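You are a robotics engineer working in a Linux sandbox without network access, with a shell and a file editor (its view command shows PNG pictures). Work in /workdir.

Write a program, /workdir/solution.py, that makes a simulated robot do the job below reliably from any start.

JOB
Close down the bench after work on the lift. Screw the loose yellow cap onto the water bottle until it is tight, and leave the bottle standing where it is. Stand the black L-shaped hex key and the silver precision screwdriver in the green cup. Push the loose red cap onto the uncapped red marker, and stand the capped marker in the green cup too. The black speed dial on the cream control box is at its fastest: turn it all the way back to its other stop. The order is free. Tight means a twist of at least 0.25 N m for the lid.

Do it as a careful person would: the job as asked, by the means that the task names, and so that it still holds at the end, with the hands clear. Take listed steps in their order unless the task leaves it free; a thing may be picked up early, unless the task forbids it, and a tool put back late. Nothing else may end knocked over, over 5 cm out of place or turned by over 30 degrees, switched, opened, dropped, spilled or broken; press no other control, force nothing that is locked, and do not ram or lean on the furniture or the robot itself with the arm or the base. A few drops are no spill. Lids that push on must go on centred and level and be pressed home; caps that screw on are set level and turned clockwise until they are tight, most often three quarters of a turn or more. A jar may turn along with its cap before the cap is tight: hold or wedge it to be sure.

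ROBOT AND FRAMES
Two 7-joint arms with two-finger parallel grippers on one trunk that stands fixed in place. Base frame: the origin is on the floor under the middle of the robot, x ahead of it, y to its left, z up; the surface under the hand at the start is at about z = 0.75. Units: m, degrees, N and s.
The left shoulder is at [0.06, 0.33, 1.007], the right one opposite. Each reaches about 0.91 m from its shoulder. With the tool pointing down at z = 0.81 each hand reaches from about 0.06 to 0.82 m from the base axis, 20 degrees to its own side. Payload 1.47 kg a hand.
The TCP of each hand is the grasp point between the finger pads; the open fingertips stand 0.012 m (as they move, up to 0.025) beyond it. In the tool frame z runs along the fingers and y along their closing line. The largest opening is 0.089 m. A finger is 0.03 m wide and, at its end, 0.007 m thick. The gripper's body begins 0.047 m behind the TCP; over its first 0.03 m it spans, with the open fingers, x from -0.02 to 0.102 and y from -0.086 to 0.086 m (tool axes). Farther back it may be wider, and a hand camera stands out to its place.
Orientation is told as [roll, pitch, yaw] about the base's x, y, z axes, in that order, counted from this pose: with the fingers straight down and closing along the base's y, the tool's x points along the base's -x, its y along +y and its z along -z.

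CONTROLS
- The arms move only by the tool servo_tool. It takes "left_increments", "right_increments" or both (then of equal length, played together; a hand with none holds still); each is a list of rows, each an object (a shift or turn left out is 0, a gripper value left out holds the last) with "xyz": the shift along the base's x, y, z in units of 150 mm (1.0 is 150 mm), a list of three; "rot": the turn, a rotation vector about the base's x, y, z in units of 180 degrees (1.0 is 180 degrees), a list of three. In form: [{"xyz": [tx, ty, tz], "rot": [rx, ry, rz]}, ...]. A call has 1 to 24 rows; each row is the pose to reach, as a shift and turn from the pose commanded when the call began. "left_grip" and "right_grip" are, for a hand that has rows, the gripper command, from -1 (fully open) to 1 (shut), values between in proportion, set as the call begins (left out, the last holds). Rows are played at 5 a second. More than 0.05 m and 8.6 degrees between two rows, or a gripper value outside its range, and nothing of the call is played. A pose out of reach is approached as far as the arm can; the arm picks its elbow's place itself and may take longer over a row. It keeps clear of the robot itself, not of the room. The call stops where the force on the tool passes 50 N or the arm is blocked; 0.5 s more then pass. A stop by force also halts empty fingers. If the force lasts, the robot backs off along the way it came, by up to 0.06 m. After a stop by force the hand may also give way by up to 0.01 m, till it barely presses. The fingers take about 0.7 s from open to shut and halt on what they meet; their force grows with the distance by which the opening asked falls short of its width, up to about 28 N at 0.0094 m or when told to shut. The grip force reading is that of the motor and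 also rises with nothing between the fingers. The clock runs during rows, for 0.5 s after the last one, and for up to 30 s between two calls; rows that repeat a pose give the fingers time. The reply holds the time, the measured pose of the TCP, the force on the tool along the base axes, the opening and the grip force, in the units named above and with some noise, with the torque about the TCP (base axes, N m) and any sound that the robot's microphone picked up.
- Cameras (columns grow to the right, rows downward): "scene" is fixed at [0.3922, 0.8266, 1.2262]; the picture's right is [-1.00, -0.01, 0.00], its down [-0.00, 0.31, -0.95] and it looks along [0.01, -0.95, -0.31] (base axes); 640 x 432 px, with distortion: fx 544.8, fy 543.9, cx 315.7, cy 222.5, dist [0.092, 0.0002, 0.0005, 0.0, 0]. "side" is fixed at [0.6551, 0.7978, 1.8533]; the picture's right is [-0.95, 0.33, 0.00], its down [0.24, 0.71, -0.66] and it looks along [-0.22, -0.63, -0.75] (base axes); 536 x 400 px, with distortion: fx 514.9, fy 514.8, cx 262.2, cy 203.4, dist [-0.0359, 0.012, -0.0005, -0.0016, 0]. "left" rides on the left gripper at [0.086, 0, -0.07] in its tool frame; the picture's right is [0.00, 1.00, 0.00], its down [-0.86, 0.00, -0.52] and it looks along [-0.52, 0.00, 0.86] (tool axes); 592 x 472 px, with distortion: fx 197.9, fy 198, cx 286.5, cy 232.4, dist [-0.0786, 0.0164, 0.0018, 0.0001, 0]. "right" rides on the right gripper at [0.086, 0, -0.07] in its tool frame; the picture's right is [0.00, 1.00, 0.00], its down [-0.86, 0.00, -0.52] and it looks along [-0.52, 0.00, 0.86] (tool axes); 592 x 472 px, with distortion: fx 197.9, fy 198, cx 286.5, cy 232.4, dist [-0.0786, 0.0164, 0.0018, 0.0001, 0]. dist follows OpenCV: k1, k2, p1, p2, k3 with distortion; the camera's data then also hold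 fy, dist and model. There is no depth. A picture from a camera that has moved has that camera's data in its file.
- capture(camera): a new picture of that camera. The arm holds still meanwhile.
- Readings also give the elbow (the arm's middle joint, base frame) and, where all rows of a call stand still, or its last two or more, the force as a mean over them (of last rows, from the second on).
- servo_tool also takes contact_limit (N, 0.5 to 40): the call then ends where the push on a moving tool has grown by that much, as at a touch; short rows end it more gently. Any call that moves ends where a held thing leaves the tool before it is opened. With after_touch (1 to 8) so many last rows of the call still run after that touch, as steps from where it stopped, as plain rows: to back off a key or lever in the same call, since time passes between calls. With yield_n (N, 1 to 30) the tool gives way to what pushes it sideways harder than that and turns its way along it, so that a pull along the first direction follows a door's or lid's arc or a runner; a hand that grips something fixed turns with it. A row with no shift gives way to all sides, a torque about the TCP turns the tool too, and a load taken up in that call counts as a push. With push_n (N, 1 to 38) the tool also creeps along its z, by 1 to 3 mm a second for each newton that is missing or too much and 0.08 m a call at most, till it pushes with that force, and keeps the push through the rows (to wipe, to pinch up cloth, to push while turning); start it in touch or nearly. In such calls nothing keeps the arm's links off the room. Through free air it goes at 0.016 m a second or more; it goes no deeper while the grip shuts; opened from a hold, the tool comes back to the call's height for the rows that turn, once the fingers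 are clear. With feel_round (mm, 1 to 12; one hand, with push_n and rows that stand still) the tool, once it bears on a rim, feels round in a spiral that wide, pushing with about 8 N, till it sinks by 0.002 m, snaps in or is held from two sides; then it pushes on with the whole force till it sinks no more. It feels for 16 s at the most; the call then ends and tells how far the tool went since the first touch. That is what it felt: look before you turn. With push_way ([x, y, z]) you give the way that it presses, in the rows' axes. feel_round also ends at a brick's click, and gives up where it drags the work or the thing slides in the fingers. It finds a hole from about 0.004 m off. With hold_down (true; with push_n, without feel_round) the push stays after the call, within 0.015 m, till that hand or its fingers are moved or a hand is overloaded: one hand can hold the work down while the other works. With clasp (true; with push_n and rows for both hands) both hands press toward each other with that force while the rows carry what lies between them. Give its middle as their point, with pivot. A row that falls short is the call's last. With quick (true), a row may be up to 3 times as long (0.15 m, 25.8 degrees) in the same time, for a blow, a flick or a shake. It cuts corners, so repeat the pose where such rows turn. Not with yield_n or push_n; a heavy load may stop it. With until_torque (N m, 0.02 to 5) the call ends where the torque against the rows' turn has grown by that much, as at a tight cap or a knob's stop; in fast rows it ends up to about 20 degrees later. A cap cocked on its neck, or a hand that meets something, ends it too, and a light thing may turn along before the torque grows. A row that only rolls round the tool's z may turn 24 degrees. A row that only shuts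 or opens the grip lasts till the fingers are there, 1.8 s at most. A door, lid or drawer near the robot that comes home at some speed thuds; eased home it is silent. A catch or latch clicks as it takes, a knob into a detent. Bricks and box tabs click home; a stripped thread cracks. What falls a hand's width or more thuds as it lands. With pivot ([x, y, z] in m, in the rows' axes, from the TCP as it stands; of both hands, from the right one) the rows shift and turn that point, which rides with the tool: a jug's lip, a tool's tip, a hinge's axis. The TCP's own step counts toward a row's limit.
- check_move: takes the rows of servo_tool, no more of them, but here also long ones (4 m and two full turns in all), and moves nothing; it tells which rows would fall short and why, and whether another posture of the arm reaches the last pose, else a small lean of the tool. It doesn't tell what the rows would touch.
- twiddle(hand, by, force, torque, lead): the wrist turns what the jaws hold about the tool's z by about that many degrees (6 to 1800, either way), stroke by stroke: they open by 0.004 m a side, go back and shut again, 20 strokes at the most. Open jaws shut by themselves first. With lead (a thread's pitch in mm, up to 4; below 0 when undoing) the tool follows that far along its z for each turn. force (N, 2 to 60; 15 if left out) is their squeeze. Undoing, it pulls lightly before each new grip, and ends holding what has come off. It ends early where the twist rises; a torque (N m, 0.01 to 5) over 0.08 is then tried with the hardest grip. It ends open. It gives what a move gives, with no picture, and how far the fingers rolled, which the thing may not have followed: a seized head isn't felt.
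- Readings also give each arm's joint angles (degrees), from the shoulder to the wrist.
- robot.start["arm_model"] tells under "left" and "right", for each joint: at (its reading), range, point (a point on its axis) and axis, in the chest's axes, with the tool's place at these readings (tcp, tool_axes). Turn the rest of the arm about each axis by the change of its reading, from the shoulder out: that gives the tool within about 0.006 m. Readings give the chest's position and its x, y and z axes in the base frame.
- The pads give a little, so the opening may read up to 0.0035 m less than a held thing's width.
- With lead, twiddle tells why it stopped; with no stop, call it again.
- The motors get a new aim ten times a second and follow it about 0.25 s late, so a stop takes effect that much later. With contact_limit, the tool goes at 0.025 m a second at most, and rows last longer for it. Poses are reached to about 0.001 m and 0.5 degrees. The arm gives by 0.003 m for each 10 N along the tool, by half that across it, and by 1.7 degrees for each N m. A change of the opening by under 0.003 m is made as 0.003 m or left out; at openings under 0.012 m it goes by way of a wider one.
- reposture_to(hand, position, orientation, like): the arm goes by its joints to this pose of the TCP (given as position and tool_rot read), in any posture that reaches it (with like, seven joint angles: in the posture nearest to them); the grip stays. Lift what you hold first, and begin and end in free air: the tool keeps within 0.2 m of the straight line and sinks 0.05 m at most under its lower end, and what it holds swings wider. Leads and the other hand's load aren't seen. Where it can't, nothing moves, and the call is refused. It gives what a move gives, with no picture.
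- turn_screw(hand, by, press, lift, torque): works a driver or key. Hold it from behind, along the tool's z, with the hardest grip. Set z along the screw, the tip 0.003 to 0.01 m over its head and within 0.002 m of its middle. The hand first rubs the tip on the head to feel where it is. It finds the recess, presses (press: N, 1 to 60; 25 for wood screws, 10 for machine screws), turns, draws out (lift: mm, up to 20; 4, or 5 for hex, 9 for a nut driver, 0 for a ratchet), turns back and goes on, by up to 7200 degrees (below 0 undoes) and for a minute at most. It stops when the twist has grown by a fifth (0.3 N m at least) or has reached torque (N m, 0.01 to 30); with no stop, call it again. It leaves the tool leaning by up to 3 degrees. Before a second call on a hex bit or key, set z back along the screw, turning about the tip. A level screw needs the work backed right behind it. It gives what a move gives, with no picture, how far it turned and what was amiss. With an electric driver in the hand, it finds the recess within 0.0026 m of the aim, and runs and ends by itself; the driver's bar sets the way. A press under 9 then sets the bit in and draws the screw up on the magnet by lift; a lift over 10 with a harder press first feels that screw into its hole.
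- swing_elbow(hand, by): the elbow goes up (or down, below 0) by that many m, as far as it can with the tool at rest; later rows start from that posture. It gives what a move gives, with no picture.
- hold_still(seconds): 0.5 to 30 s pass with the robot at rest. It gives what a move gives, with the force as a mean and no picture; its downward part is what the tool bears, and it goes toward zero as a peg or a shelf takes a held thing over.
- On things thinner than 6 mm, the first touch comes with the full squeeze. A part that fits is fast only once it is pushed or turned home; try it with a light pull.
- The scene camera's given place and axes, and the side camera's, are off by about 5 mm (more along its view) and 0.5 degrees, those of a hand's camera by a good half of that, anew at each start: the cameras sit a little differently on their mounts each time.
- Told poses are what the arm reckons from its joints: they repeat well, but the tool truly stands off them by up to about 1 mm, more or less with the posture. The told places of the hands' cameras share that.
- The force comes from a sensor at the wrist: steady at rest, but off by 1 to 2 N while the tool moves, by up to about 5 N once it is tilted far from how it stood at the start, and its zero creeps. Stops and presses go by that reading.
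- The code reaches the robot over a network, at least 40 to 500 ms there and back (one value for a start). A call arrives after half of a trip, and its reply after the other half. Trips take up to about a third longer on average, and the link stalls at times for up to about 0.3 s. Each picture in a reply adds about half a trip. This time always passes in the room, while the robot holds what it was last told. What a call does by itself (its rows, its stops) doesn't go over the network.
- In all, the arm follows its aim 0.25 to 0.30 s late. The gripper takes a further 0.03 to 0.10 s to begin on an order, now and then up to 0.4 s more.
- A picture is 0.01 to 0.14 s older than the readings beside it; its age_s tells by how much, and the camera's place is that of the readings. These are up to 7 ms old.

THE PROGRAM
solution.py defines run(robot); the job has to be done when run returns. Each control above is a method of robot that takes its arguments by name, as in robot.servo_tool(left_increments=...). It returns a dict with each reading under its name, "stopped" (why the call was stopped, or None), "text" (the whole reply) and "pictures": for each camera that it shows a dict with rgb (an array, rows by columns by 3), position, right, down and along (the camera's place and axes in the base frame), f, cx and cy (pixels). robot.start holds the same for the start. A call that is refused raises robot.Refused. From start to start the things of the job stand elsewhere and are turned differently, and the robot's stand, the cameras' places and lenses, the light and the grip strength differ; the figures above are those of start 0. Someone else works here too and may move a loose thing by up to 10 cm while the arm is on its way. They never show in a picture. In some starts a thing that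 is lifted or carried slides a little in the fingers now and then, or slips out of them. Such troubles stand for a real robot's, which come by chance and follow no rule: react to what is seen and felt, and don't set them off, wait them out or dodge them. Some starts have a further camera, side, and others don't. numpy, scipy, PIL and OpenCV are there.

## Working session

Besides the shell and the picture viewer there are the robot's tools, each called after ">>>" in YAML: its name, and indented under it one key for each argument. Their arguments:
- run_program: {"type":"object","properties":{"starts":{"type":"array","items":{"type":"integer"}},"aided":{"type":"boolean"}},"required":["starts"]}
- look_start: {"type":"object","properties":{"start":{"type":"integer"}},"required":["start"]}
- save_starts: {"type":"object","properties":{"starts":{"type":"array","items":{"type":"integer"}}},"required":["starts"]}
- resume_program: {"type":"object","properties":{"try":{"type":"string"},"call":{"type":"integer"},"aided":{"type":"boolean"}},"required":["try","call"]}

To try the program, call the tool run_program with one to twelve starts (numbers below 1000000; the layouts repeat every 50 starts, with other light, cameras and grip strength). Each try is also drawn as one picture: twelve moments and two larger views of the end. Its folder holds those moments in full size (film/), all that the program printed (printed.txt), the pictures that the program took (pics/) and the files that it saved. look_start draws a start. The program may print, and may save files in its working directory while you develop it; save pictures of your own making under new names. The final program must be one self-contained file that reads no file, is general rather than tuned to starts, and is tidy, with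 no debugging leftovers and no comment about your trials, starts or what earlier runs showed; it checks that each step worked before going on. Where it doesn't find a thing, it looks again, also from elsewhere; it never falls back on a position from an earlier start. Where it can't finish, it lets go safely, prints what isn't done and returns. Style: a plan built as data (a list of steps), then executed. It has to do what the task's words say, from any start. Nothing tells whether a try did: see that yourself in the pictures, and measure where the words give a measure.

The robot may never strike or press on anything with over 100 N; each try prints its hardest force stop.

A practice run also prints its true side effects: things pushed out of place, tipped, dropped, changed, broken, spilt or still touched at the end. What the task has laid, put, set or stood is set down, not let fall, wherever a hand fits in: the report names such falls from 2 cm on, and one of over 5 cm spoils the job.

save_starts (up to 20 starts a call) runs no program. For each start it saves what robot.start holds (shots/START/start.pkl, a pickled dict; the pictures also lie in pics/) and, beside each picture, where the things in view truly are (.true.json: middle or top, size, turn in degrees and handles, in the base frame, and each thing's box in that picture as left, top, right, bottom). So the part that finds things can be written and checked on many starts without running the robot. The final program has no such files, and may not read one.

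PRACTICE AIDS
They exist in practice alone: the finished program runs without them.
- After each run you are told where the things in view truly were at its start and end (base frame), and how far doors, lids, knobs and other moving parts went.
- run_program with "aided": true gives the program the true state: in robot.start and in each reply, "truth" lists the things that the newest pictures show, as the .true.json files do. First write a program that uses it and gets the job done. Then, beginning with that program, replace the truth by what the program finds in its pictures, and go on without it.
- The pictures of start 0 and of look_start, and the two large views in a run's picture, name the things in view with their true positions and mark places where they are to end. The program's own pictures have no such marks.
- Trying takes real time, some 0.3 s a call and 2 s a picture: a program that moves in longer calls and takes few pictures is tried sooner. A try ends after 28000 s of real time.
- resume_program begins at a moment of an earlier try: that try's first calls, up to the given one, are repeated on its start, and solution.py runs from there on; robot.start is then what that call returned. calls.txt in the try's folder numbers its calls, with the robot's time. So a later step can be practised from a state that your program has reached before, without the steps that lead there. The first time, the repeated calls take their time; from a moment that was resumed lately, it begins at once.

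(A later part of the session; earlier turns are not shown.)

```bash
cd /workdir && dev/L 032_start50 "stand_in_cup screw" 28; dev/L 032_start50 "push_cap" 24 | cut -c1-130;  dev/L 032_start58 "push_cap" 24 | cut -c1-130
```

```text
120  264 stand_in_cup screwdriver
120  264  take screwdriver
125  283  close_in left screwdriver
126  283  refit screwdriver at [408,-153,759] err [-1.5,-1.1,-0.5] dyaw 0.1
129  287  refit screwdriver at [545,-87,758] err [46.7,19.6,-0.5] dyaw -178.2
130  290  take screwdriver
132  294  close_in left screwdriver
133  294  refit screwdriver at [502,-106,758] err [3.6,1.2,-0.5] dyaw 0.5
138  308  close_in right screwdriver
139  308  refit screwdriver at [494,-108,758] err [-3.6,-1,-0.5] dyaw -0.6
142  312  refit screwdriver at [496,-108,758] err [-2.1,-0.5,-0.5] dyaw -0.6
145  318  . r 1 rows {right_grip: 1.0} -> [497.7,-107.1,778.7] op 16.0 F [-0.3,-0.2,0.2] M [-0.01,-0.06,0] 
146  320  set_down right
150  331  . r 16 rows {cl: 3.0} -> [478.9,-285.3,779.4] op 16.0 F [-0.3,0.1,0.6] M [-0.05,-0.05,0] ST15 the forc  []
153  334  refit screwdriver at [478,-287,758] err [0,-2.1,0.5] dyaw 0.2
158  350  close_in right screwdriver
159  350  refit screwdriver at [479,-287,758] err [0.7,-2.4,0.5] dyaw -0.3
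162  355  refit screwdriver at [478,-287,758] err [0.1,-1.5,0.5] dyaw -0.1
165  360  . r 1 rows {right_grip: 1.0} -> [488.8,-313.3,781.8] op 16.0 F [-0.2,-0.1,0.4] M [-0.03,-0.01,0.03] 
166  362  aim_over_cup right
173  378  load screwdriver match 0.69 at [451,-36,962] err [0.8,0.6,4.2] tilt 10/81 grip [70.1,-0.6,92.4] [-0.75,0.01,-0.66]
173  378  refit cup at [439,-18,800] err [0.4,0.2,0] tilt 0/0
176  388  . r 15 rows {cl: 2.0} -> [442.9,-18.5,872.1] op 16.0 F [-0.4,0,0.3] M [0.03,-0.04,0.04] ST11 the forc  []
179  392  check_in_cup screwdriver right
186  409  refit cup at [439,-18,800] err [-0.3,-0.1,0] tilt 0/0
186  409  in cup screwdriver sure 0.77 at [454,-27,832] err [-2.7,4.3,-4.8] tilt 27/77
186  409  in cup key sure 0.49 at [431,-29,803] err [-15.4,-15.4,0.9] tilt 25/102
186  409 cap_marker
220  478  push_cap right left
220  478  gap 35.9
221  481  . l 21 rows {cl: 4.0} -> [420.3,-174.5,898.7] op 20.0 F [0,-0.7,-0.2] M [0,-0.07,0.07] ST13 the force  []
221  481  gap 17.3
221  481  gap 17.3
224  482  load marker match 0.76 at [506,-204,871] err [-1.1,1.2,0.4] dyaw -96.8 grip [-43.4,-0.3,12.4] [0.99,0.01,0.17]
224  482  load cap match 0.89 at [419,-175,899] err [-0.3,0.8,-0.6] dyaw 35.6 grip [-0.4,1,47.3] [-0.02,-0.04,-1]
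224  482  cap in marker frame [-0.7,0.3,131.9] [0.024,-0.005,1]
227  485  cap in marker frame [1.3,0.1,124.4] [-0.003,-0.002,1]
230  487  cap in marker frame [0.1,0.3,125.1] [-0.003,-0.002,1]
231  489  push_cap right left
231  489  gap 36.1
232  492  . l 21 rows {cl: 4.0} -> [421.8,-173.4,897.9] op 20.0 F [-0.5,-0.6,-0.1] M [0.03,-0.04,0.12] ST13 the force  []
232  492  gap 17.7
233  501  . l 1 rows {push_n: 8,push_way: [0.91,-0.29,-0.28],feel_round: 3.0} -> [439.9,-183.1,891.5] op 20.0 F [-0.9,0.1,0.4] M [
233  501  gap -0.2
234  504  . l 10 rows {push_n: 22,push_way: [0.91,-0.29,-0.28]} -> [448.9,-191.4,888] op 20.0 F [-17.5,9,8.4] M [-0.06,-0.34,0.2] 
235  506  . l 6 rows {push_n: 4,push_way: [0.91,-0.29,-0.28]} -> [443.2,-185.5,890.2] op 20.0 F [-4.5,2.1,2.1] M [-0.03,-0.07,-0.0
237  506  load marker match 0.67 at [511,-210,871] err [-1.5,1.4,1.4] tilt 72/73 grip [-42.5,-0.3,13.7] [0.99,0,0.13]
237  506  load cap match 0.82 at [465,-195,884] err [1.4,1.2,-1.3] dyaw 26.7 grip [-4.1,1.1,47.7] [0.1,-0.05,-0.99]
237  506  cap in marker frame [2,-1.2,86.1] [-0.112,-0.073,0.991]
237  506  gap -2.9
237  506  keep_capped_marker right left
239  512 stand_in_cup capped marker
200  441  push_cap right left
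200  441  gap 37.0
201  444  . l 21 rows {cl: 4.0} -> [506,199.3,902] op 20.1 F [-0.5,1.3,-0.3] M [-0.13,-0.05,0.06] ST15 the force  []
201  444  gap 16.0
201  444  gap 16.0
204  446  load marker match 0.75 at [516,113,863] err [-0.2,1.2,1] tilt 66/64 grip [-38.8,0.3,13.9] [0.99,-0.01,0.11]
204  446  load cap match 0.85 at [504,197,903] err [0.2,-1.6,-0.1] tilt 67/66 grip [1.8,0.2,49.8] [-0.02,0.01,-1]
204  446  cap in marker frame [1.2,0.7,129.9] [-0.032,-0.002,0.999]
207  449  cap in marker frame [0,-1,125.9] [-0.002,0.006,1]
210  452  cap in marker frame [-0.1,0.6,124.4] [-0.004,-0.005,1]
211  454  push_cap right left
211  454  gap 36.0
212  458  . l 21 rows {cl: 4.0} -> [505.8,196.7,901.5] op 20.1 F [-0.1,0.2,-0.6] M [-0.11,-0.04,0.03] ST15 the force  []
212  458  gap 15.1
213  476  . l 1 rows {push_n: 8,push_way: [0.13,-0.91,-0.4],feel_round: 3.0} -> [509.8,175.9,891.1] op 20.1 F [-0.5,7.7,2.3] M [-0
213  476  gap -2.8
214  479  . l 10 rows {push_n: 22,push_way: [0.13,-0.91,-0.4]} -> [513.5,168.1,885.4] op 20.1 F [-1.6,19.8,6.3] M [-0.17,0,0] None
215  481  . l 6 rows {push_n: 4,push_way: [0.13,-0.91,-0.4]} -> [509.7,175.3,890.9] op 20.1 F [0.5,7.5,1.8] M [0.03,0,0.1] 
217  481  load marker match 0.72 at [518,107,858] err [-0.2,1.3,1.4] tilt 66/65 grip [-38.6,0.5,15.7] [1,-0.01,0.08]
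217  481  load cap match 0.62 at [512,150,879] err [0.5,-2.6,-1] tilt 65/65 grip [-0.7,0.1,50.6] [0.09,0.01,-1]
217  481  cap in marker frame [-3,1.3,84.2] [0.123,-0.014,0.992]
217  481  gap -4.8
217  481  keep_capped_marker right left
219  488 stand_in_cup capped marker
```

>>> run_program:
  starts: [63,64,65,66,67,68,69,70]
  aided: true

```text
start 63: the program ran to its end; ended at 510 s after 239 calls; force stops 0; side effects: none; picture: runs/033_start63/film.png
truly, at the start (base frame, m): water bottle middle [0.42, -0.11, 0.856], turned -106.0 degrees; hex key middle [0.41, 0.345, 0.752], turned 163.0 degrees; plastic cup middle [0.538, 0.139, 0.8], turned 69.0 degrees; permanent marker middle [0.449, 0.0, 0.759], turned -90.0 degrees; precision screwdriver middle [0.538, -0.22, 0.759], turned 151.0 degrees; speed dial middle [0.742, -0.003, 0.804], turned to 70.0 degrees (shut 0.0, open 70.0); marker cap middle [0.37, 0.161, 0.773], turned -90.0 degrees
truly, at the end (base frame, m): water bottle middle [0.42, -0.11, 0.856], turned -106.0 degrees; hex key middle [0.546, 0.149, 0.798], turned -106.0 degrees; plastic cup middle [0.538, 0.139, 0.8], turned 69.0 degrees; permanent marker middle [0.549, 0.146, 0.813], turned 168.0 degrees; precision screwdriver middle [0.538, 0.115, 0.841], turned -117.0 degrees; speed dial middle [0.743, -0.004, 0.804], turned to -0.0 degrees (shut 0.0, open 70.0); network plug tab middle [0.434, -0.659, 0.77], turned to -0.0 degrees (shut 0.0, open 14.0); network plug middle [0.434, -0.658, 0.762], turned -174.0 degrees; ctrl key middle [0.43, -0.701, 0.774], slid to -0.0 (shut 0.0, open 0.002); shift key middle [0.449, -0.708, 0.774], slid to -0.0 (shut 0.0, open 0.002); fn key middle [0.432, -0.722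, 0.774], slid to -0.0 (shut 0.0, open 0.002); caps key middle [0.467, -0.701, 0.774], slid to -0.0 (shut 0.0, open 0.002); tab key middle [0.485, -0.697, 0.774], slid to -0.0 (shut 0.0, open 0.002); backtick key middle [0.503, -0.69, 0.774], slid to -0.0 (shut 0.0, open 0.002); esc key middle [0.519, -0.688, 0.774], slid to -0.0 (shut 0.0, open 0.002); one key middle [0.505, -0.709, 0.774], slid to -0.0 (shut 0.0, open 0.002)
truly, parts that move: speed dial turns from 0 (shut) to 70 (open) degrees: 70 at the start, -0 to 70 on the way, -0 at the end; power switch turns from 0 (shut) to 20 (open) degrees: 20 at the start, 20 to 20 on the way, 20 at the end; down button slides from 0 (shut) to 3 (open) mm: -0 at the start, -0 to -0 on the way, -0 at the end; probe button slides from 0 (shut) to 3 (open) mm: -0 at the start, -0 to -0 on the way, -0 at the end; up button slides from 0 (shut) to 3 (open) mm: -0 at the start, -0 to -0 on the way, -0 at the end; cycle button slides from 0 (shut) to 3 (open) mm: -0 at the start, -0 to -0 on the way, -0 at the end; emergency stop slides from 0 (shut) to 7 (open) mm: 0 at the start, 0 to 0 on the way, 0 at the end; caps key slides from 0 (shut) to 2 (open) mm: -0 at the start, -0 to -0 on the way, -0 at the end
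done: screw the lid onto the bottle
done: turn the speed dial to slow
done: stand the hex key in the cup
done: stand the screwdriver in the cup
done: push the cap onto the marker
done: stand the marker in the cup

start 64: the program ran to its end; ended at 635 s after 281 calls; force stops 0; side effects: none; picture: runs/033_start64/film.png
truly, at the start (base frame, m): water bottle middle [0.335, -0.145, 0.856], turned -22.0 degrees; hex key middle [0.308, 0.179, 0.752], turned -23.0 degrees; plastic cup middle [0.37, 0.025, 0.8], turned 150.0 degrees; permanent marker middle [0.399, 0.1, 0.759], turned -90.0 degrees; precision screwdriver middle [0.423, -0.23, 0.759], turned 175.0 degrees; speed dial middle [0.692, 0.097, 0.804], turned to 70.0 degrees (shut 0.0, open 70.0); marker cap middle [0.32, 0.261, 0.773], turned -90.0 degrees
truly, at the end (base frame, m): water bottle middle [0.335, -0.144, 0.856], turned -22.0 degrees; hex key middle [0.36, 0.021, 0.8], turned 128.0 degrees; plastic cup middle [0.368, 0.033, 0.8], turned 142.0 degrees; permanent marker middle [0.358, 0.022, 0.813], turned 109.0 degrees; precision screwdriver middle [0.38, 0.017, 0.835], turned -82.0 degrees; speed dial middle [0.692, 0.097, 0.804], turned to 0.0 degrees (shut 0.0, open 70.0); network plug tab middle [0.384, -0.559, 0.77], turned to -0.0 degrees (shut 0.0, open 14.0); ctrl key middle [0.38, -0.601, 0.774], slid to -0.0 (shut 0.0, open 0.002); network plug middle [0.384, -0.558, 0.762], turned -174.0 degrees; fn key middle [0.382, -0.622, 0.774], slid to -0.0 (shut 0.0, open 0.002); shift key middle [0.399, -0.608, 0.774], slid to -0.0 (shut 0.0, open 0.002); caps key middle [0.417, -0.601, 0.774], slid to -0.0 (shut 0.0, open 0.002); super key middle [0.384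, -0.64, 0.774], slid to -0.0 (shut 0.0, open 0.002); tab key middle [0.435, -0.597, 0.774], slid to -0.0 (shut 0.0, open 0.002); z key middle [0.403, -0.638, 0.774], slid to -0.0 (shut 0.0, open 0.002); a key middle [0.42, -0.627, 0.774], slid to -0.0 (shut 0.0, open 0.002)
truly, parts that move: speed dial turns from 0 (shut) to 70 (open) degrees: 70 at the start, -0 to 70 on the way, 0 at the end; power switch turns from 0 (shut) to 20 (open) degrees: 20 at the start, 20 to 20 on the way, 20 at the end; down button slides from 0 (shut) to 3 (open) mm: -0 at the start, -0 to -0 on the way, -0 at the end; probe button slides from 0 (shut) to 3 (open) mm: -0 at the start, -0 to -0 on the way, -0 at the end; up button slides from 0 (shut) to 3 (open) mm: -0 at the start, -0 to -0 on the way, -0 at the end; cycle button slides from 0 (shut) to 3 (open) mm: -0 at the start, -0 to -0 on the way, -0 at the end; backtick key slides from 0 (shut) to 2 (open) mm: -0 at the start, -0 to -0 on the way, -0 at the end; tab key slides from 0 (shut) to 2 (open) mm: -0 at the start, -0 to -0 on the way, -0 at the end
stand the screwdriver in the cup: the screwdriver slipped from the fingers
stand the screwdriver in the cup: the screwdriver slipped from the fingers
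done: screw the lid onto the bottle
done: turn the speed dial to slow
done: stand the hex key in the cup
done: stand the screwdriver in the cup
done: push the cap onto the marker
done: stand the marker in the cup

start 65: the program ran to its end; ended at 577 s after 249 calls; force stops 0; side effects: none; picture: runs/033_start65/film.png
truly, at the start (base frame, m): water bottle middle [0.381, -0.116, 0.856], turned 9.0 degrees; hex key middle [0.492, 0.118, 0.752], turned -1.0 degrees; plastic cup middle [0.519, 0.232, 0.8], turned -91.0 degrees; permanent marker middle [0.399, 0.0, 0.759], turned -90.0 degrees; precision screwdriver middle [0.363, -0.291, 0.759], turned 101.0 degrees; speed dial middle [0.692, -0.003, 0.804], turned to 70.0 degrees (shut 0.0, open 70.0); marker cap middle [0.32, 0.161, 0.773], turned -90.0 degrees; short test block middle [0.6, 0.2, 0.787], turned -93.0 degrees; usb stick middle [0.564, -0.117, 0.754], turned -20.0 degrees
truly, at the end (base frame, m): water bottle middle [0.381, -0.116, 0.856], turned 7.0 degrees; hex key middle [0.514, 0.229, 0.798], turned 54.0 degrees; plastic cup middle [0.519, 0.232, 0.8], turned -91.0 degrees; permanent marker middle [0.509, 0.22, 0.813], turned -157.0 degrees; precision screwdriver middle [0.512, 0.249, 0.834], turned 123.0 degrees; speed dial middle [0.692, -0.003, 0.804], turned to -0.0 degrees (shut 0.0, open 70.0); network plug tab middle [0.384, -0.659, 0.77], turned to -0.0 degrees (shut 0.0, open 14.0); network plug middle [0.384, -0.658, 0.762], turned -174.0 degrees; ctrl key middle [0.38, -0.701, 0.774], slid to -0.0 (shut 0.0, open 0.002); shift key middle [0.399, -0.708, 0.774], slid to -0.0 (shut 0.0, open 0.002); caps key middle [0.417, -0.701, 0.774], slid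 to -0.0 (shut 0.0, open 0.002); fn key middle [0.382, -0.722, 0.774], slid to -0.0 (shut 0.0, open 0.002); tab key middle [0.435, -0.697, 0.774], slid to -0.0 (shut 0.0, open 0.002); backtick key middle [0.453, -0.69, 0.774], slid to -0.0 (shut 0.0, open 0.002); super key middle [0.384, -0.74, 0.774], slid to -0.0 (shut 0.0, open 0.002); esc key middle [0.469, -0.688, 0.774], slid to -0.0 (shut 0.0, open 0.002)
truly, parts that move: speed dial turns from 0 (shut) to 70 (open) degrees: 70 at the start, -0 to 70 on the way, -0 at the end; power switch turns from 0 (shut) to 20 (open) degrees: 20 at the start, 20 to 20 on the way, 20 at the end; down button slides from 0 (shut) to 3 (open) mm: -0 at the start, -0 to -0 on the way, -0 at the end; probe button slides from 0 (shut) to 3 (open) mm: -0 at the start, -0 to -0 on the way, -0 at the end; up button slides from 0 (shut) to 3 (open) mm: -0 at the start, -0 to -0 on the way, -0 at the end; cycle button slides from 0 (shut) to 3 (open) mm: -0 at the start, -0 to -0 on the way, -0 at the end; emergency stop slides from 0 (shut) to 7 (open) mm: 0 at the start, 0 to 0 on the way, 0 at the end; tab key slides from 0 (shut) to 2 (open) mm: -0 at the start, -0 to -0 on the way, -0 at the end
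done: screw the lid onto the bottle
done: turn the speed dial to slow
done: stand the hex key in the cup
done: stand the screwdriver in the cup
done: push the cap onto the marker
done: stand the marker in the cup

start 66: the program ran to its end; ended at 651 s after 287 calls; force stops 0; side effects: none; picture: runs/033_start66/film.png
truly, at the start (base frame, m): water bottle middle [0.541, -0.088, 0.856], turned -102.0 degrees; hex key middle [0.393, 0.306, 0.752], turned 118.0 degrees; plastic cup middle [0.554, 0.29, 0.8], turned 141.0 degrees; permanent marker middle [0.499, 0.05, 0.759], turned -90.0 degrees; precision screwdriver middle [0.39, -0.124, 0.759], turned -122.0 degrees; speed dial middle [0.792, 0.047, 0.804], turned to 70.0 degrees (shut 0.0, open 70.0); marker cap middle [0.42, 0.211, 0.773], turned -90.0 degrees
truly, at the end (base frame, m): water bottle middle [0.542, -0.088, 0.856], turned -102.0 degrees; hex key middle [0.568, 0.3, 0.8], turned -130.0 degrees; plastic cup middle [0.565, 0.296, 0.8], turned 153.0 degrees; permanent marker middle [0.571, 0.275, 0.818], turned 32.0 degrees; precision screwdriver middle [0.56, 0.3, 0.837], turned -48.0 degrees; speed dial middle [0.791, 0.047, 0.804], turned to 0.0 degrees (shut 0.0, open 70.0); network plug tab middle [0.484, -0.609, 0.77], turned to -0.0 degrees (shut 0.0, open 14.0); network plug middle [0.484, -0.608, 0.762], turned -174.0 degrees; ctrl key middle [0.48, -0.651, 0.774], slid to -0.0 (shut 0.0, open 0.002); fn key middle [0.482, -0.672, 0.774], slid to -0.0 (shut 0.0, open 0.002); shift key middle [0.499, -0.658, 0.774], slid to -0.0 (shut 0.0, open 0.002); super key middle [0.484, -0.69, 0.774], slid to -0.0 (shut 0.0, open 0.002); caps key middle [0.517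, -0.651, 0.774], slid to -0.0 (shut 0.0, open 0.002); z key middle [0.502, -0.688, 0.774], slid to -0.0 (shut 0.0, open 0.002); alt key middle [0.486, -0.709, 0.774], slid to -0.0 (shut 0.0, open 0.002); tab key middle [0.535, -0.647, 0.774], slid to -0.0 (shut 0.0, open 0.002)
truly, parts that move: speed dial turns from 0 (shut) to 70 (open) degrees: 70 at the start, -0 to 70 on the way, 0 at the end; down button slides from 0 (shut) to 3 (open) mm: -0 at the start, -0 to -0 on the way, -0 at the end; power switch turns from 0 (shut) to 20 (open) degrees: 20 at the start, 20 to 20 on the way, 20 at the end; probe button slides from 0 (shut) to 3 (open) mm: -0 at the start, -0 to -0 on the way, -0 at the end; up button slides from 0 (shut) to 3 (open) mm: -0 at the start, -0 to -0 on the way, -0 at the end; cycle button slides from 0 (shut) to 3 (open) mm: -0 at the start, -0 to -0 on the way, -0 at the end; emergency stop slides from 0 (shut) to 7 (open) mm: 0 at the start, 0 to 0 on the way, 0 at the end; laptop lid turns from -1 (shut) to 135 (open) degrees: 109.4 at the start, 109.4 to 109.4 on the way, 109.4 at the end
stand the hex key in the cup: found no place to set down the key
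done: screw the lid onto the bottle
done: turn the speed dial to slow
done: stand the hex key in the cup
done: stand the screwdriver in the cup
done: push the cap onto the marker
done: stand the marker in the cup

start 67: the program ran to its end; ended at 533 s after 235 calls; force stops 0; side effects: none; picture: runs/033_start67/film.png
truly, at the start (base frame, m): water bottle middle [0.555, -0.052, 0.856], turned 162.0 degrees; hex key middle [0.497, 0.181, 0.752], turned 168.0 degrees; plastic cup middle [0.6, 0.13, 0.8], turned -175.0 degrees; permanent marker middle [0.499, 0.05, 0.759], turned -90.0 degrees; precision screwdriver middle [0.418, -0.167, 0.759], turned 108.0 degrees; speed dial middle [0.792, 0.047, 0.804], turned to 70.0 degrees (shut 0.0, open 70.0); marker cap middle [0.42, 0.211, 0.773], turned -90.0 degrees
truly, at the end (base frame, m): water bottle middle [0.555, -0.053, 0.856], turned 162.0 degrees; hex key middle [0.615, 0.139, 0.801], turned -78.0 degrees; plastic cup middle [0.6, 0.13, 0.8], turned -175.0 degrees; permanent marker middle [0.592, 0.117, 0.813], turned 171.0 degrees; precision screwdriver middle [0.59, 0.136, 0.837], turned -104.0 degrees; speed dial middle [0.792, 0.047, 0.804], turned to -0.0 degrees (shut 0.0, open 70.0); network plug tab middle [0.484, -0.609, 0.77], turned to -0.0 degrees (shut 0.0, open 14.0); network plug middle [0.484, -0.608, 0.762], turned -174.0 degrees; ctrl key middle [0.48, -0.651, 0.774], slid to -0.0 (shut 0.0, open 0.002); fn key middle [0.482, -0.672, 0.774], slid to -0.0 (shut 0.0, open 0.002); shift key middle [0.499, -0.658, 0.774], slid to -0.0 (shut 0.0, open 0.002); super key middle [0.484, -0.69, 0.774], slid to -0.0 (shut 0.0, open 0.002); caps key middle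 [0.517, -0.651, 0.774], slid to -0.0 (shut 0.0, open 0.002); z key middle [0.502, -0.688, 0.774], slid to -0.0 (shut 0.0, open 0.002); alt key middle [0.486, -0.709, 0.774], slid to -0.0 (shut 0.0, open 0.002); tab key middle [0.535, -0.647, 0.774], slid to -0.0 (shut 0.0, open 0.002)
truly, parts that move: speed dial turns from 0 (shut) to 70 (open) degrees: 70 at the start, -0 to 70 on the way, -0 at the end; down button slides from 0 (shut) to 3 (open) mm: -0 at the start, -0 to -0 on the way, -0 at the end; power switch turns from 0 (shut) to 20 (open) degrees: 20 at the start, 20 to 20 on the way, 20 at the end; probe button slides from 0 (shut) to 3 (open) mm: -0 at the start, -0 to -0 on the way, -0 at the end; up button slides from 0 (shut) to 3 (open) mm: -0 at the start, -0 to -0 on the way, -0 at the end; cycle button slides from 0 (shut) to 3 (open) mm: -0 at the start, -0 to -0 on the way, -0 at the end; emergency stop slides from 0 (shut) to 7 (open) mm: 0 at the start, 0 to 0 on the way, 0 at the end; backtick key slides from 0 (shut) to 2 (open) mm: -0 at the start, -0 to -0 on the way, -0 at the end
done: screw the lid onto the bottle
done: turn the speed dial to slow
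done: stand the hex key in the cup
done: stand the screwdriver in the cup
done: push the cap onto the marker
done: stand the marker in the cup

start 68: the program ran to its end; ended at 519 s after 241 calls; force stops 0; side effects: none; picture: runs/033_start68/film.png
truly, at the start (base frame, m): water bottle middle [0.559, -0.268, 0.856], turned -135.0 degrees; hex key middle [0.395, 0.245, 0.752], turned 83.0 degrees; plastic cup middle [0.489, 0.126, 0.8], turned 25.0 degrees; permanent marker middle [0.449, 0.0, 0.759], turned -90.0 degrees; precision screwdriver middle [0.355, -0.389, 0.759], turned -136.0 degrees; speed dial middle [0.742, -0.003, 0.804], turned to 70.0 degrees (shut 0.0, open 70.0); marker cap middle [0.37, 0.161, 0.773], turned -90.0 degrees
truly, at the end (base frame, m): water bottle middle [0.559, -0.268, 0.856], turned -137.0 degrees; hex key middle [0.491, 0.133, 0.801], turned -69.0 degrees; plastic cup middle [0.489, 0.126, 0.8], turned 26.0 degrees; permanent marker middle [0.476, 0.118, 0.813], turned 88.0 degrees; precision screwdriver middle [0.475, 0.14, 0.835], turned 171.0 degrees; speed dial middle [0.742, -0.003, 0.804], turned to -0.0 degrees (shut 0.0, open 70.0); network plug tab middle [0.434, -0.659, 0.77], turned to -0.0 degrees (shut 0.0, open 14.0); network plug middle [0.434, -0.658, 0.762], turned -174.0 degrees; ctrl key middle [0.43, -0.701, 0.774], slid to -0.0 (shut 0.0, open 0.002); lid middle [0.559, -0.268, 0.96], turned 148.0 degrees; shift key middle [0.449, -0.708, 0.774], slid to -0.0 (shut 0.0, open 0.002); fn key middle [0.432, -0.722, 0.774], slid to -0.0 (shut 0.0, open 0.002); caps key middle [0.467, -0.701, 0.774], slid to -0.0 (shut 0.0, open 0.002); tab key middle [0.485, -0.697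, 0.774], slid to -0.0 (shut 0.0, open 0.002); backtick key middle [0.503, -0.69, 0.774], slid to -0.0 (shut 0.0, open 0.002); esc key middle [0.519, -0.688, 0.774], slid to -0.0 (shut 0.0, open 0.002)
truly, parts that move: speed dial turns from 0 (shut) to 70 (open) degrees: 70 at the start, -0 to 70 on the way, -0 at the end; power switch turns from 0 (shut) to 20 (open) degrees: 20 at the start, 20 to 20 on the way, 20 at the end; down button slides from 0 (shut) to 3 (open) mm: -0 at the start, -0 to -0 on the way, -0 at the end; probe button slides from 0 (shut) to 3 (open) mm: -0 at the start, -0 to -0 on the way, -0 at the end; up button slides from 0 (shut) to 3 (open) mm: -0 at the start, -0 to -0 on the way, -0 at the end; cycle button slides from 0 (shut) to 3 (open) mm: -0 at the start, -0 to -0 on the way, -0 at the end; emergency stop slides from 0 (shut) to 7 (open) mm: 0 at the start, 0 to 0 on the way, 0 at the end; shift key slides from 0 (shut) to 2 (open) mm: -0 at the start, -0 to -0 on the way, -0 at the end
done: screw the lid onto the bottle
done: turn the speed dial to slow
done: stand the hex key in the cup
done: stand the screwdriver in the cup
done: push the cap onto the marker
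done: stand the marker in the cup

start 69: the program ran to its end; ended at 578 s after 283 calls; force stops 0; side effects: none; picture: runs/033_start69/film.png
truly, at the start (base frame, m): water bottle middle [0.526, -0.097, 0.856], turned 107.0 degrees; hex key middle [0.465, 0.125, 0.752], turned 103.0 degrees; plastic cup middle [0.615, 0.194, 0.8], turned 79.0 degrees; permanent marker middle [0.499, 0.05, 0.759], turned -90.0 degrees; precision screwdriver middle [0.429, -0.281, 0.759], turned 135.0 degrees; speed dial middle [0.792, 0.047, 0.804], turned to 70.0 degrees (shut 0.0, open 70.0); marker cap middle [0.42, 0.211, 0.773], turned -90.0 degrees
truly, at the end (base frame, m): water bottle middle [0.526, -0.097, 0.856], turned 106.0 degrees; hex key middle [0.607, 0.209, 0.802], turned 5.0 degrees; plastic cup middle [0.614, 0.191, 0.8], turned 82.0 degrees; permanent marker middle [0.605, 0.177, 0.813], turned 156.0 degrees; precision screwdriver middle [0.636, 0.196, 0.837], turned 31.0 degrees; speed dial middle [0.792, 0.047, 0.804], turned to 0.0 degrees (shut 0.0, open 70.0); network plug tab middle [0.484, -0.609, 0.77], turned to -0.0 degrees (shut 0.0, open 14.0); network plug middle [0.484, -0.608, 0.762], turned -174.0 degrees; ctrl key middle [0.48, -0.651, 0.774], slid to -0.0 (shut 0.0, open 0.002); fn key middle [0.482, -0.672, 0.774], slid to -0.0 (shut 0.0, open 0.002); shift key middle [0.499, -0.658, 0.774], slid to -0.0 (shut 0.0, open 0.002); super key middle [0.484, -0.69, 0.774], slid to -0.0 (shut 0.0, open 0.002); caps key middle [0.517, -0.651, 0.774], slid to -0.0 (shut 0.0, open 0.002); z key middle [0.502, -0.688, 0.774], slid to -0.0 (shut 0.0, open 0.002); alt key middle [0.486, -0.709, 0.774], slid to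 -0.0 (shut 0.0, open 0.002); tab key middle [0.535, -0.647, 0.774], slid to -0.0 (shut 0.0, open 0.002)
truly, parts that move: speed dial turns from 0 (shut) to 70 (open) degrees: 70 at the start, -0 to 70 on the way, 0 at the end; down button slides from 0 (shut) to 3 (open) mm: -0 at the start, -0 to -0 on the way, -0 at the end; power switch turns from 0 (shut) to 20 (open) degrees: 20 at the start, 20 to 20 on the way, 20 at the end; probe button slides from 0 (shut) to 3 (open) mm: -0 at the start, -0 to -0 on the way, -0 at the end; up button slides from 0 (shut) to 3 (open) mm: -0 at the start, -0 to -0 on the way, -0 at the end; cycle button slides from 0 (shut) to 3 (open) mm: -0 at the start, -0 to -0 on the way, -0 at the end; emergency stop slides from 0 (shut) to 7 (open) mm: 0 at the start, 0 to 0 on the way, 0 at the end; backtick key slides from 0 (shut) to 2 (open) mm: -0 at the start, -0 to -0 on the way, -0 at the end
stand the hex key in the cup: found no way to pick up the key
done: screw the lid onto the bottle
done: turn the speed dial to slow
done: stand the hex key in the cup
done: stand the screwdriver in the cup
done: push the cap onto the marker
done: stand the marker in the cup

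start 70: the program ran to its end; ended at 492 s after 223 calls; force stops 0; side effects: none; picture: runs/033_start70/film.png
truly, at the start (base frame, m): water bottle middle [0.337, -0.097, 0.856], turned -74.0 degrees; hex key middle [0.55, 0.41, 0.752], turned -102.0 degrees; plastic cup middle [0.54, 0.16, 0.8], turned -168.0 degrees; permanent marker middle [0.449, 0.05, 0.759], turned -90.0 degrees; precision screwdriver middle [0.379, -0.308, 0.759], turned 11.0 degrees; speed dial middle [0.742, 0.047, 0.804], turned to 70.0 degrees (shut 0.0, open 70.0); marker cap middle [0.37, 0.211, 0.773], turned -90.0 degrees
truly, at the end (base frame, m): water bottle middle [0.337, -0.097, 0.856], turned -76.0 degrees; hex key middle [0.558, 0.156, 0.801], turned 158.0 degrees; plastic cup middle [0.54, 0.16, 0.8], turned -168.0 degrees; permanent marker middle [0.53, 0.163, 0.813], turned -56.0 degrees; precision screwdriver middle [0.562, 0.15, 0.842], turned -24.0 degrees; speed dial middle [0.744, 0.045, 0.804], turned to 0.0 degrees (shut 0.0, open 70.0); network plug tab middle [0.434, -0.609, 0.77], turned to -0.0 degrees (shut 0.0, open 14.0); network plug middle [0.434, -0.608, 0.762], turned -174.0 degrees; ctrl key middle [0.43, -0.651, 0.774], slid to -0.0 (shut 0.0, open 0.002); fn key middle [0.432, -0.672, 0.774], slid to -0.0 (shut 0.0, open 0.002); shift key middle [0.449, -0.658, 0.774], slid to -0.0 (shut 0.0, open 0.002); caps key middle [0.467, -0.651, 0.774], slid to -0.0 (shut 0.0, open 0.002); super key middle [0.434, -0.69, 0.774], slid to -0.0 (shut 0.0, open 0.002); tab key middle [0.485, -0.647, 0.774], slid to -0.0 (shut 0.0, open 0.002); z key middle [0.452, -0.688, 0.774], slid to -0.0 (shut 0.0, open 0.002); a key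 middle [0.47, -0.677, 0.774], slid to -0.0 (shut 0.0, open 0.002)
truly, parts that move: speed dial turns from 0 (shut) to 70 (open) degrees: 70 at the start, -0 to 70 on the way, 0 at the end; power switch turns from 0 (shut) to 20 (open) degrees: 20 at the start, 20 to 20 on the way, 20 at the end; down button slides from 0 (shut) to 3 (open) mm: -0 at the start, -0 to -0 on the way, -0 at the end; backtick key slides from 0 (shut) to 2 (open) mm: -0 at the start, -0 to -0 on the way, -0 at the end; ctrl key slides from 0 (shut) to 2 (open) mm: -0 at the start, -0 to -0 on the way, -0 at the end; probe button slides from 0 (shut) to 3 (open) mm: -0 at the start, -0 to -0 on the way, -0 at the end; up button slides from 0 (shut) to 3 (open) mm: -0 at the start, -0 to -0 on the way, -0 at the end; cycle button slides from 0 (shut) to 3 (open) mm: -0 at the start, -0 to -0 on the way, -0 at the end
done: screw the lid onto the bottle
done: turn the speed dial to slow
done: stand the hex key in the cup
done: stand the screwdriver in the cup
done: push the cap onto the marker
done: stand the marker in the cup
```

```bash
cd /workdir && dev/N 033; dev/L 033_start66 "stand_in_cup key" 60 | cut -c1-125
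```

```text
== 033_start63 117  True 265 twist 0.42   wall 565 cpu 66
== 033_start64 151  True 265 twist 0.42   wall 707 cpu 82
138 322 TROUBLE the screwdriver slipped from the fingers
164 380 TROUBLE the screwdriver slipped from the fingers
== 033_start65 128  True 265 twist 0.43   wall 652 cpu 91
   {'push_cap': 2, 'feel_round': 2, 'close_in': 7, 'aim_over_cup': 3, 'grip_lid': 1}
== 033_start66 142  True 262 twist 0.40   wall 734 cpu 76
115 270 NO ROUTE right 0
115 270 set_down right
115 270 NO ROUTE right 0
115 270 TROUBLE found no place to set down the key
  big 106 248 load key match 0.60 at [586.0, 284.0, 921.0] err [-6.1, -2.1, 1.0] tilt 17/106 grip [16.9, 1.6, 98.8] 
  big 122 282 load key match 0.53 at [586.0, 291.0, 941.0] err [-7.0, -4.2, 3.8] tilt 29/119 grip [-24.7, 1.6, 99.5]
  big 139 317 load key match 0.55 at [550.0, 288.0, 916.0] err [-0.9, 3.5, 7.4] tilt 21/79 grip [-26.2, 1.6, 100.8] 
  big 285 644 in cup capped marker sure 0.58 at [570.0, 294.0, 810.0] err [-0.5, 18.9, -7.8] tilt 25/9
  big 285 644 in cup screwdriver sure 0.54 at [557.0, 278.0, 839.0] err [-2.6, -21.9, 1.9] tilt 10/90
   {'push_cap': 1, 'feel_round': 1, 'close_in': 5, 'aim_over_cup': 8, 'grip_lid': 1}
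== 033_start67 114  True 265 twist 0.43   wall 619 cpu 73
  big 141 330 load screwdriver match 0.64 at [587.0, 145.0, 964.0] err [0.1, -0.3, 6.1] tilt 6/84 grip [70.0, -0.7, 
== 033_start68 119  True 263 twist 0.40   wall 647 cpu 63
  big 48 110 load lid match 0.73 at [561.0, -268.0, 974.0] err [6.2, 5.3, -4.1] tilt 1/1 grip [-9.3, -1.7, 26.0] [0.
  big 53 132 load lid match 0.67 at [560.0, -270.0, 966.0] err [6.0, 4.5, -3.2] tilt 3/2 grip [-7.7, -1.7, 25.1] [0.
   {'push_cap': 1, 'feel_round': 2, 'close_in': 6, 'aim_over_cup': 3, 'grip_lid': 1}
== 033_start69 152  True 265 twist 0.43   wall 735 cpu 139
 86 162 NO ROUTE left 5
 91 162 NO ROUTE left 5
 94 162 NO ROUTE left 3
 94 162 NO ROUTE right 5
 95 162 NO ROUTE left 1
 99 219 NO ROUTE left 1
129 276 found key None (true [0.465,0.125,0.752])
129 276 TROUBLE found no way to pick up the key
  big 184 395 load screwdriver match 0.64 at [614.0, 204.0, 966.0] err [-0.3, 1.7, 6.3] tilt 12/78 grip [64.4, -1.3,
  big 206 436 in cup key sure 0.43 at [614.0, 196.0, 802.0] err [5.6, -15.2, 0.9] tilt 28/72
== 033_start70 108  True 266 twist 0.42   wall 623 cpu 77
 81  185 stand_in_cup key
 81  185  take key
 87  210  close_in right key
 88  210  refit key at [393,306,753] err [0.2,-0.4,0.8] dyaw 0.5
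 91  214  refit key at [393,306,753] err [0.4,-0.1,0.8] dyaw 0.5
 95  223  . r 8 rows {push_n: 3,push_way: [-0,-0,-1]} -> [427.3,275.7,779.7] op 13.2 F [0,-1.7,3] M [0,0.14,0.08] 
 96  229  . r 1 rows {right_grip: 1.0} -> [427.7,276.2,779.5] op 6.0 F [1,-0.2,2.5] M [0.03,0.15,0.1] 
 97  231  aim_over_cup right
106  248  load key match 0.60 at [586,284,921] err [-6.1,-2.1,1] tilt 17/106 grip [16.9,1.6,98.8] [-0.38,-0.02,-0.92]
106  248  refit cup at [555,290,800] err [0.7,0.1,0] tilt 0/0
107  250  . r 5 rows {} -> [551.6,289.5,971] op 5.2 F [0.3,0,-0.4] M [0.02,0.04,0.03] None  [row 2 (row 2: the arm is stretch
108  252  . r 21 rows {cl: 3.0} -> [550.8,287.1,960.7] op 5.2 F [0.9,-0.2,-0.5] M [0.03,0.13,0.05] None  [row 3 (row 3: the a
109  254  . r 24 rows {cl: 2.0} -> [550.5,285,947.3] op 5.2 F [1,-0.3,0.4] M [0.05,0.11,0.05] None  [row 10 (row 10: the arm 
110  257  . r 24 rows {cl: 2.0} -> [549.9,283.7,934.1] op 5.2 F [1,-0.5,-0.2] M [0.07,0.15,0.06] None  [row 10 (row 10: the a
111  260  . r 24 rows {cl: 2.0} -> [548.9,282,923.4] op 5.2 F [1.2,-0.2,-0.1] M [0.04,0.18,0.04] None  [row 8 (row 8: the arm
112  261  aim_over_cup right
115  270  NO ROUTE right 0
115  270  set_down right
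115  270  NO ROUTE right 0
115  270  TROUBLE found no place to set down the key
115  270 recover
115  270 stand_in_cup key
115  270  aim_over_cup right
122  282  load key match 0.53 at [586,291,941] err [-7,-4.2,3.8] tilt 29/119 grip [-24.7,1.6,99.5] [0.1,-0.01,-1]
122  282  refit cup at [556,289,800] err [0.3,-0.6,0] tilt 0/0
123  284  . r 5 rows {} -> [545.3,286.3,986] op 5.2 F [1.2,-0.1,-0.3] M [0.03,0.17,0.04] None  [row 1 (row 1: the arm is stre
124  286  . r 22 rows {cl: 3.0} -> [544.8,284.4,982.1] op 5.2 F [0.9,-0.3,-0.1] M [0.04,0.13,0.04] None  [row 2 (row 2: the a
125  288  . r 24 rows {cl: 2.0} -> [543.6,282.4,974.6] op 5.2 F [1.1,-0.5,-0.5] M [0.08,0.16,0.05] None  [row 6 (row 6: the a
126  290  . r 24 rows {cl: 2.0} -> [542.4,280.1,968] op 5.2 F [0.8,-0.8,-0.3] M [0.11,0.12,0.06] None  [row 6 (row 6: the arm
127  292  . r 24 rows {cl: 2.0} -> [541.6,277.8,961] op 5.2 F [1.1,-0.1,0] M [0.02,0.18,0.05] None  [row 6 (row 6: the arm is
128  294  . r 6 rows {cl: 2.0} -> [539.8,275.5,954.7] op 5.2 F [1,-0.3,-0.1] M [0.05,0.15,0.04] None  [row 6 (row 6: the arm 
129  295  aim_over_cup right
139  317  load key match 0.55 at [550,288,916] err [-0.9,3.5,7.4] tilt 21/79 grip [-26.2,1.6,100.8] [0.1,-0.01,-0.99]
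139  317  refit cup at [556,290,800] err [0.2,0,0] tilt 0/0
142  327  . r 14 rows {cl: 2.0} -> [554.7,281.8,872] op 5.2 F [1,-0.5,0.5] M [0.03,0.15,0.08] ST7 the force  []
145  331  check_in_cup key right
150  341  refit cup at [556,290,800] err [0.3,0.1,0] tilt 0/0
150  341  in cup key sure 0.62 at [559,295,797] err [-0.9,-0.3,-0.1] tilt 25/116
150  341 stand_in_cup screwdriver
150  341  take screwdriver
156  367  close_in left screwdriver
157  367  refit screwdriver at [390,-125,758] err [-0.4,-0.8,-0.5] dyaw -0.2
160  372  refit screwdriver at [389,-125,758] err [-0.5,-1,-0.5] dyaw -0.2
163  378  . l 1 rows {left_grip: 1.0} -> [373.5,-149.8,781.5] op 16.0 F [-0.6,-0.2,0] M [0.08,-0.04,0.03] 
164  380  aim_over_cup left
172  398  load screwdriver match 0.65 at [547,308,959] err [0.5,1.1,4] tilt 8/82 grip [74.8,0.7,88.2] [-0.79,-0.01,-0.62]
172  398  refit cup at [557,290,800] err [0.7,-0.1,0] tilt 0/0
175  409  . l 14 rows {cl: 2.0} -> [556,290.3,871.1] op 16.0 F [0.1,-0.1,0.4] M [0.03,0.04,-0.01] ST11 the force  []
178  413  check_in_cup screwdriver left
185  428  refit cup at [556,291,800] err [0.2,0.6,0] tilt 0/0
185  428  in cup screwdriver sure 0.82 at [550,297,840] err [-0.5,1.4,2.6] tilt 3/90
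185  428  in cup key sure 0.55 at [559,295,797] err [-0.7,0.5,-0.3] tilt 25/116
185  428 cap_marker
185  428  take marker
189  442  close_in right marker
190  442  refit marker at [500,49,759] err [1.3,-0.6,0] dyaw 0.0
193  447  refit marker at [500,50,759] err [1,-0.4,0] dyaw -0.1
196  453  . r 1 rows {right_grip: 1.0} -> [481,49.8,779.7] op 17.6 F [1.5,-0.3,0] M [0.04,0.23,0.03] 
197  455  take cap
201  464  close_in left cap
```

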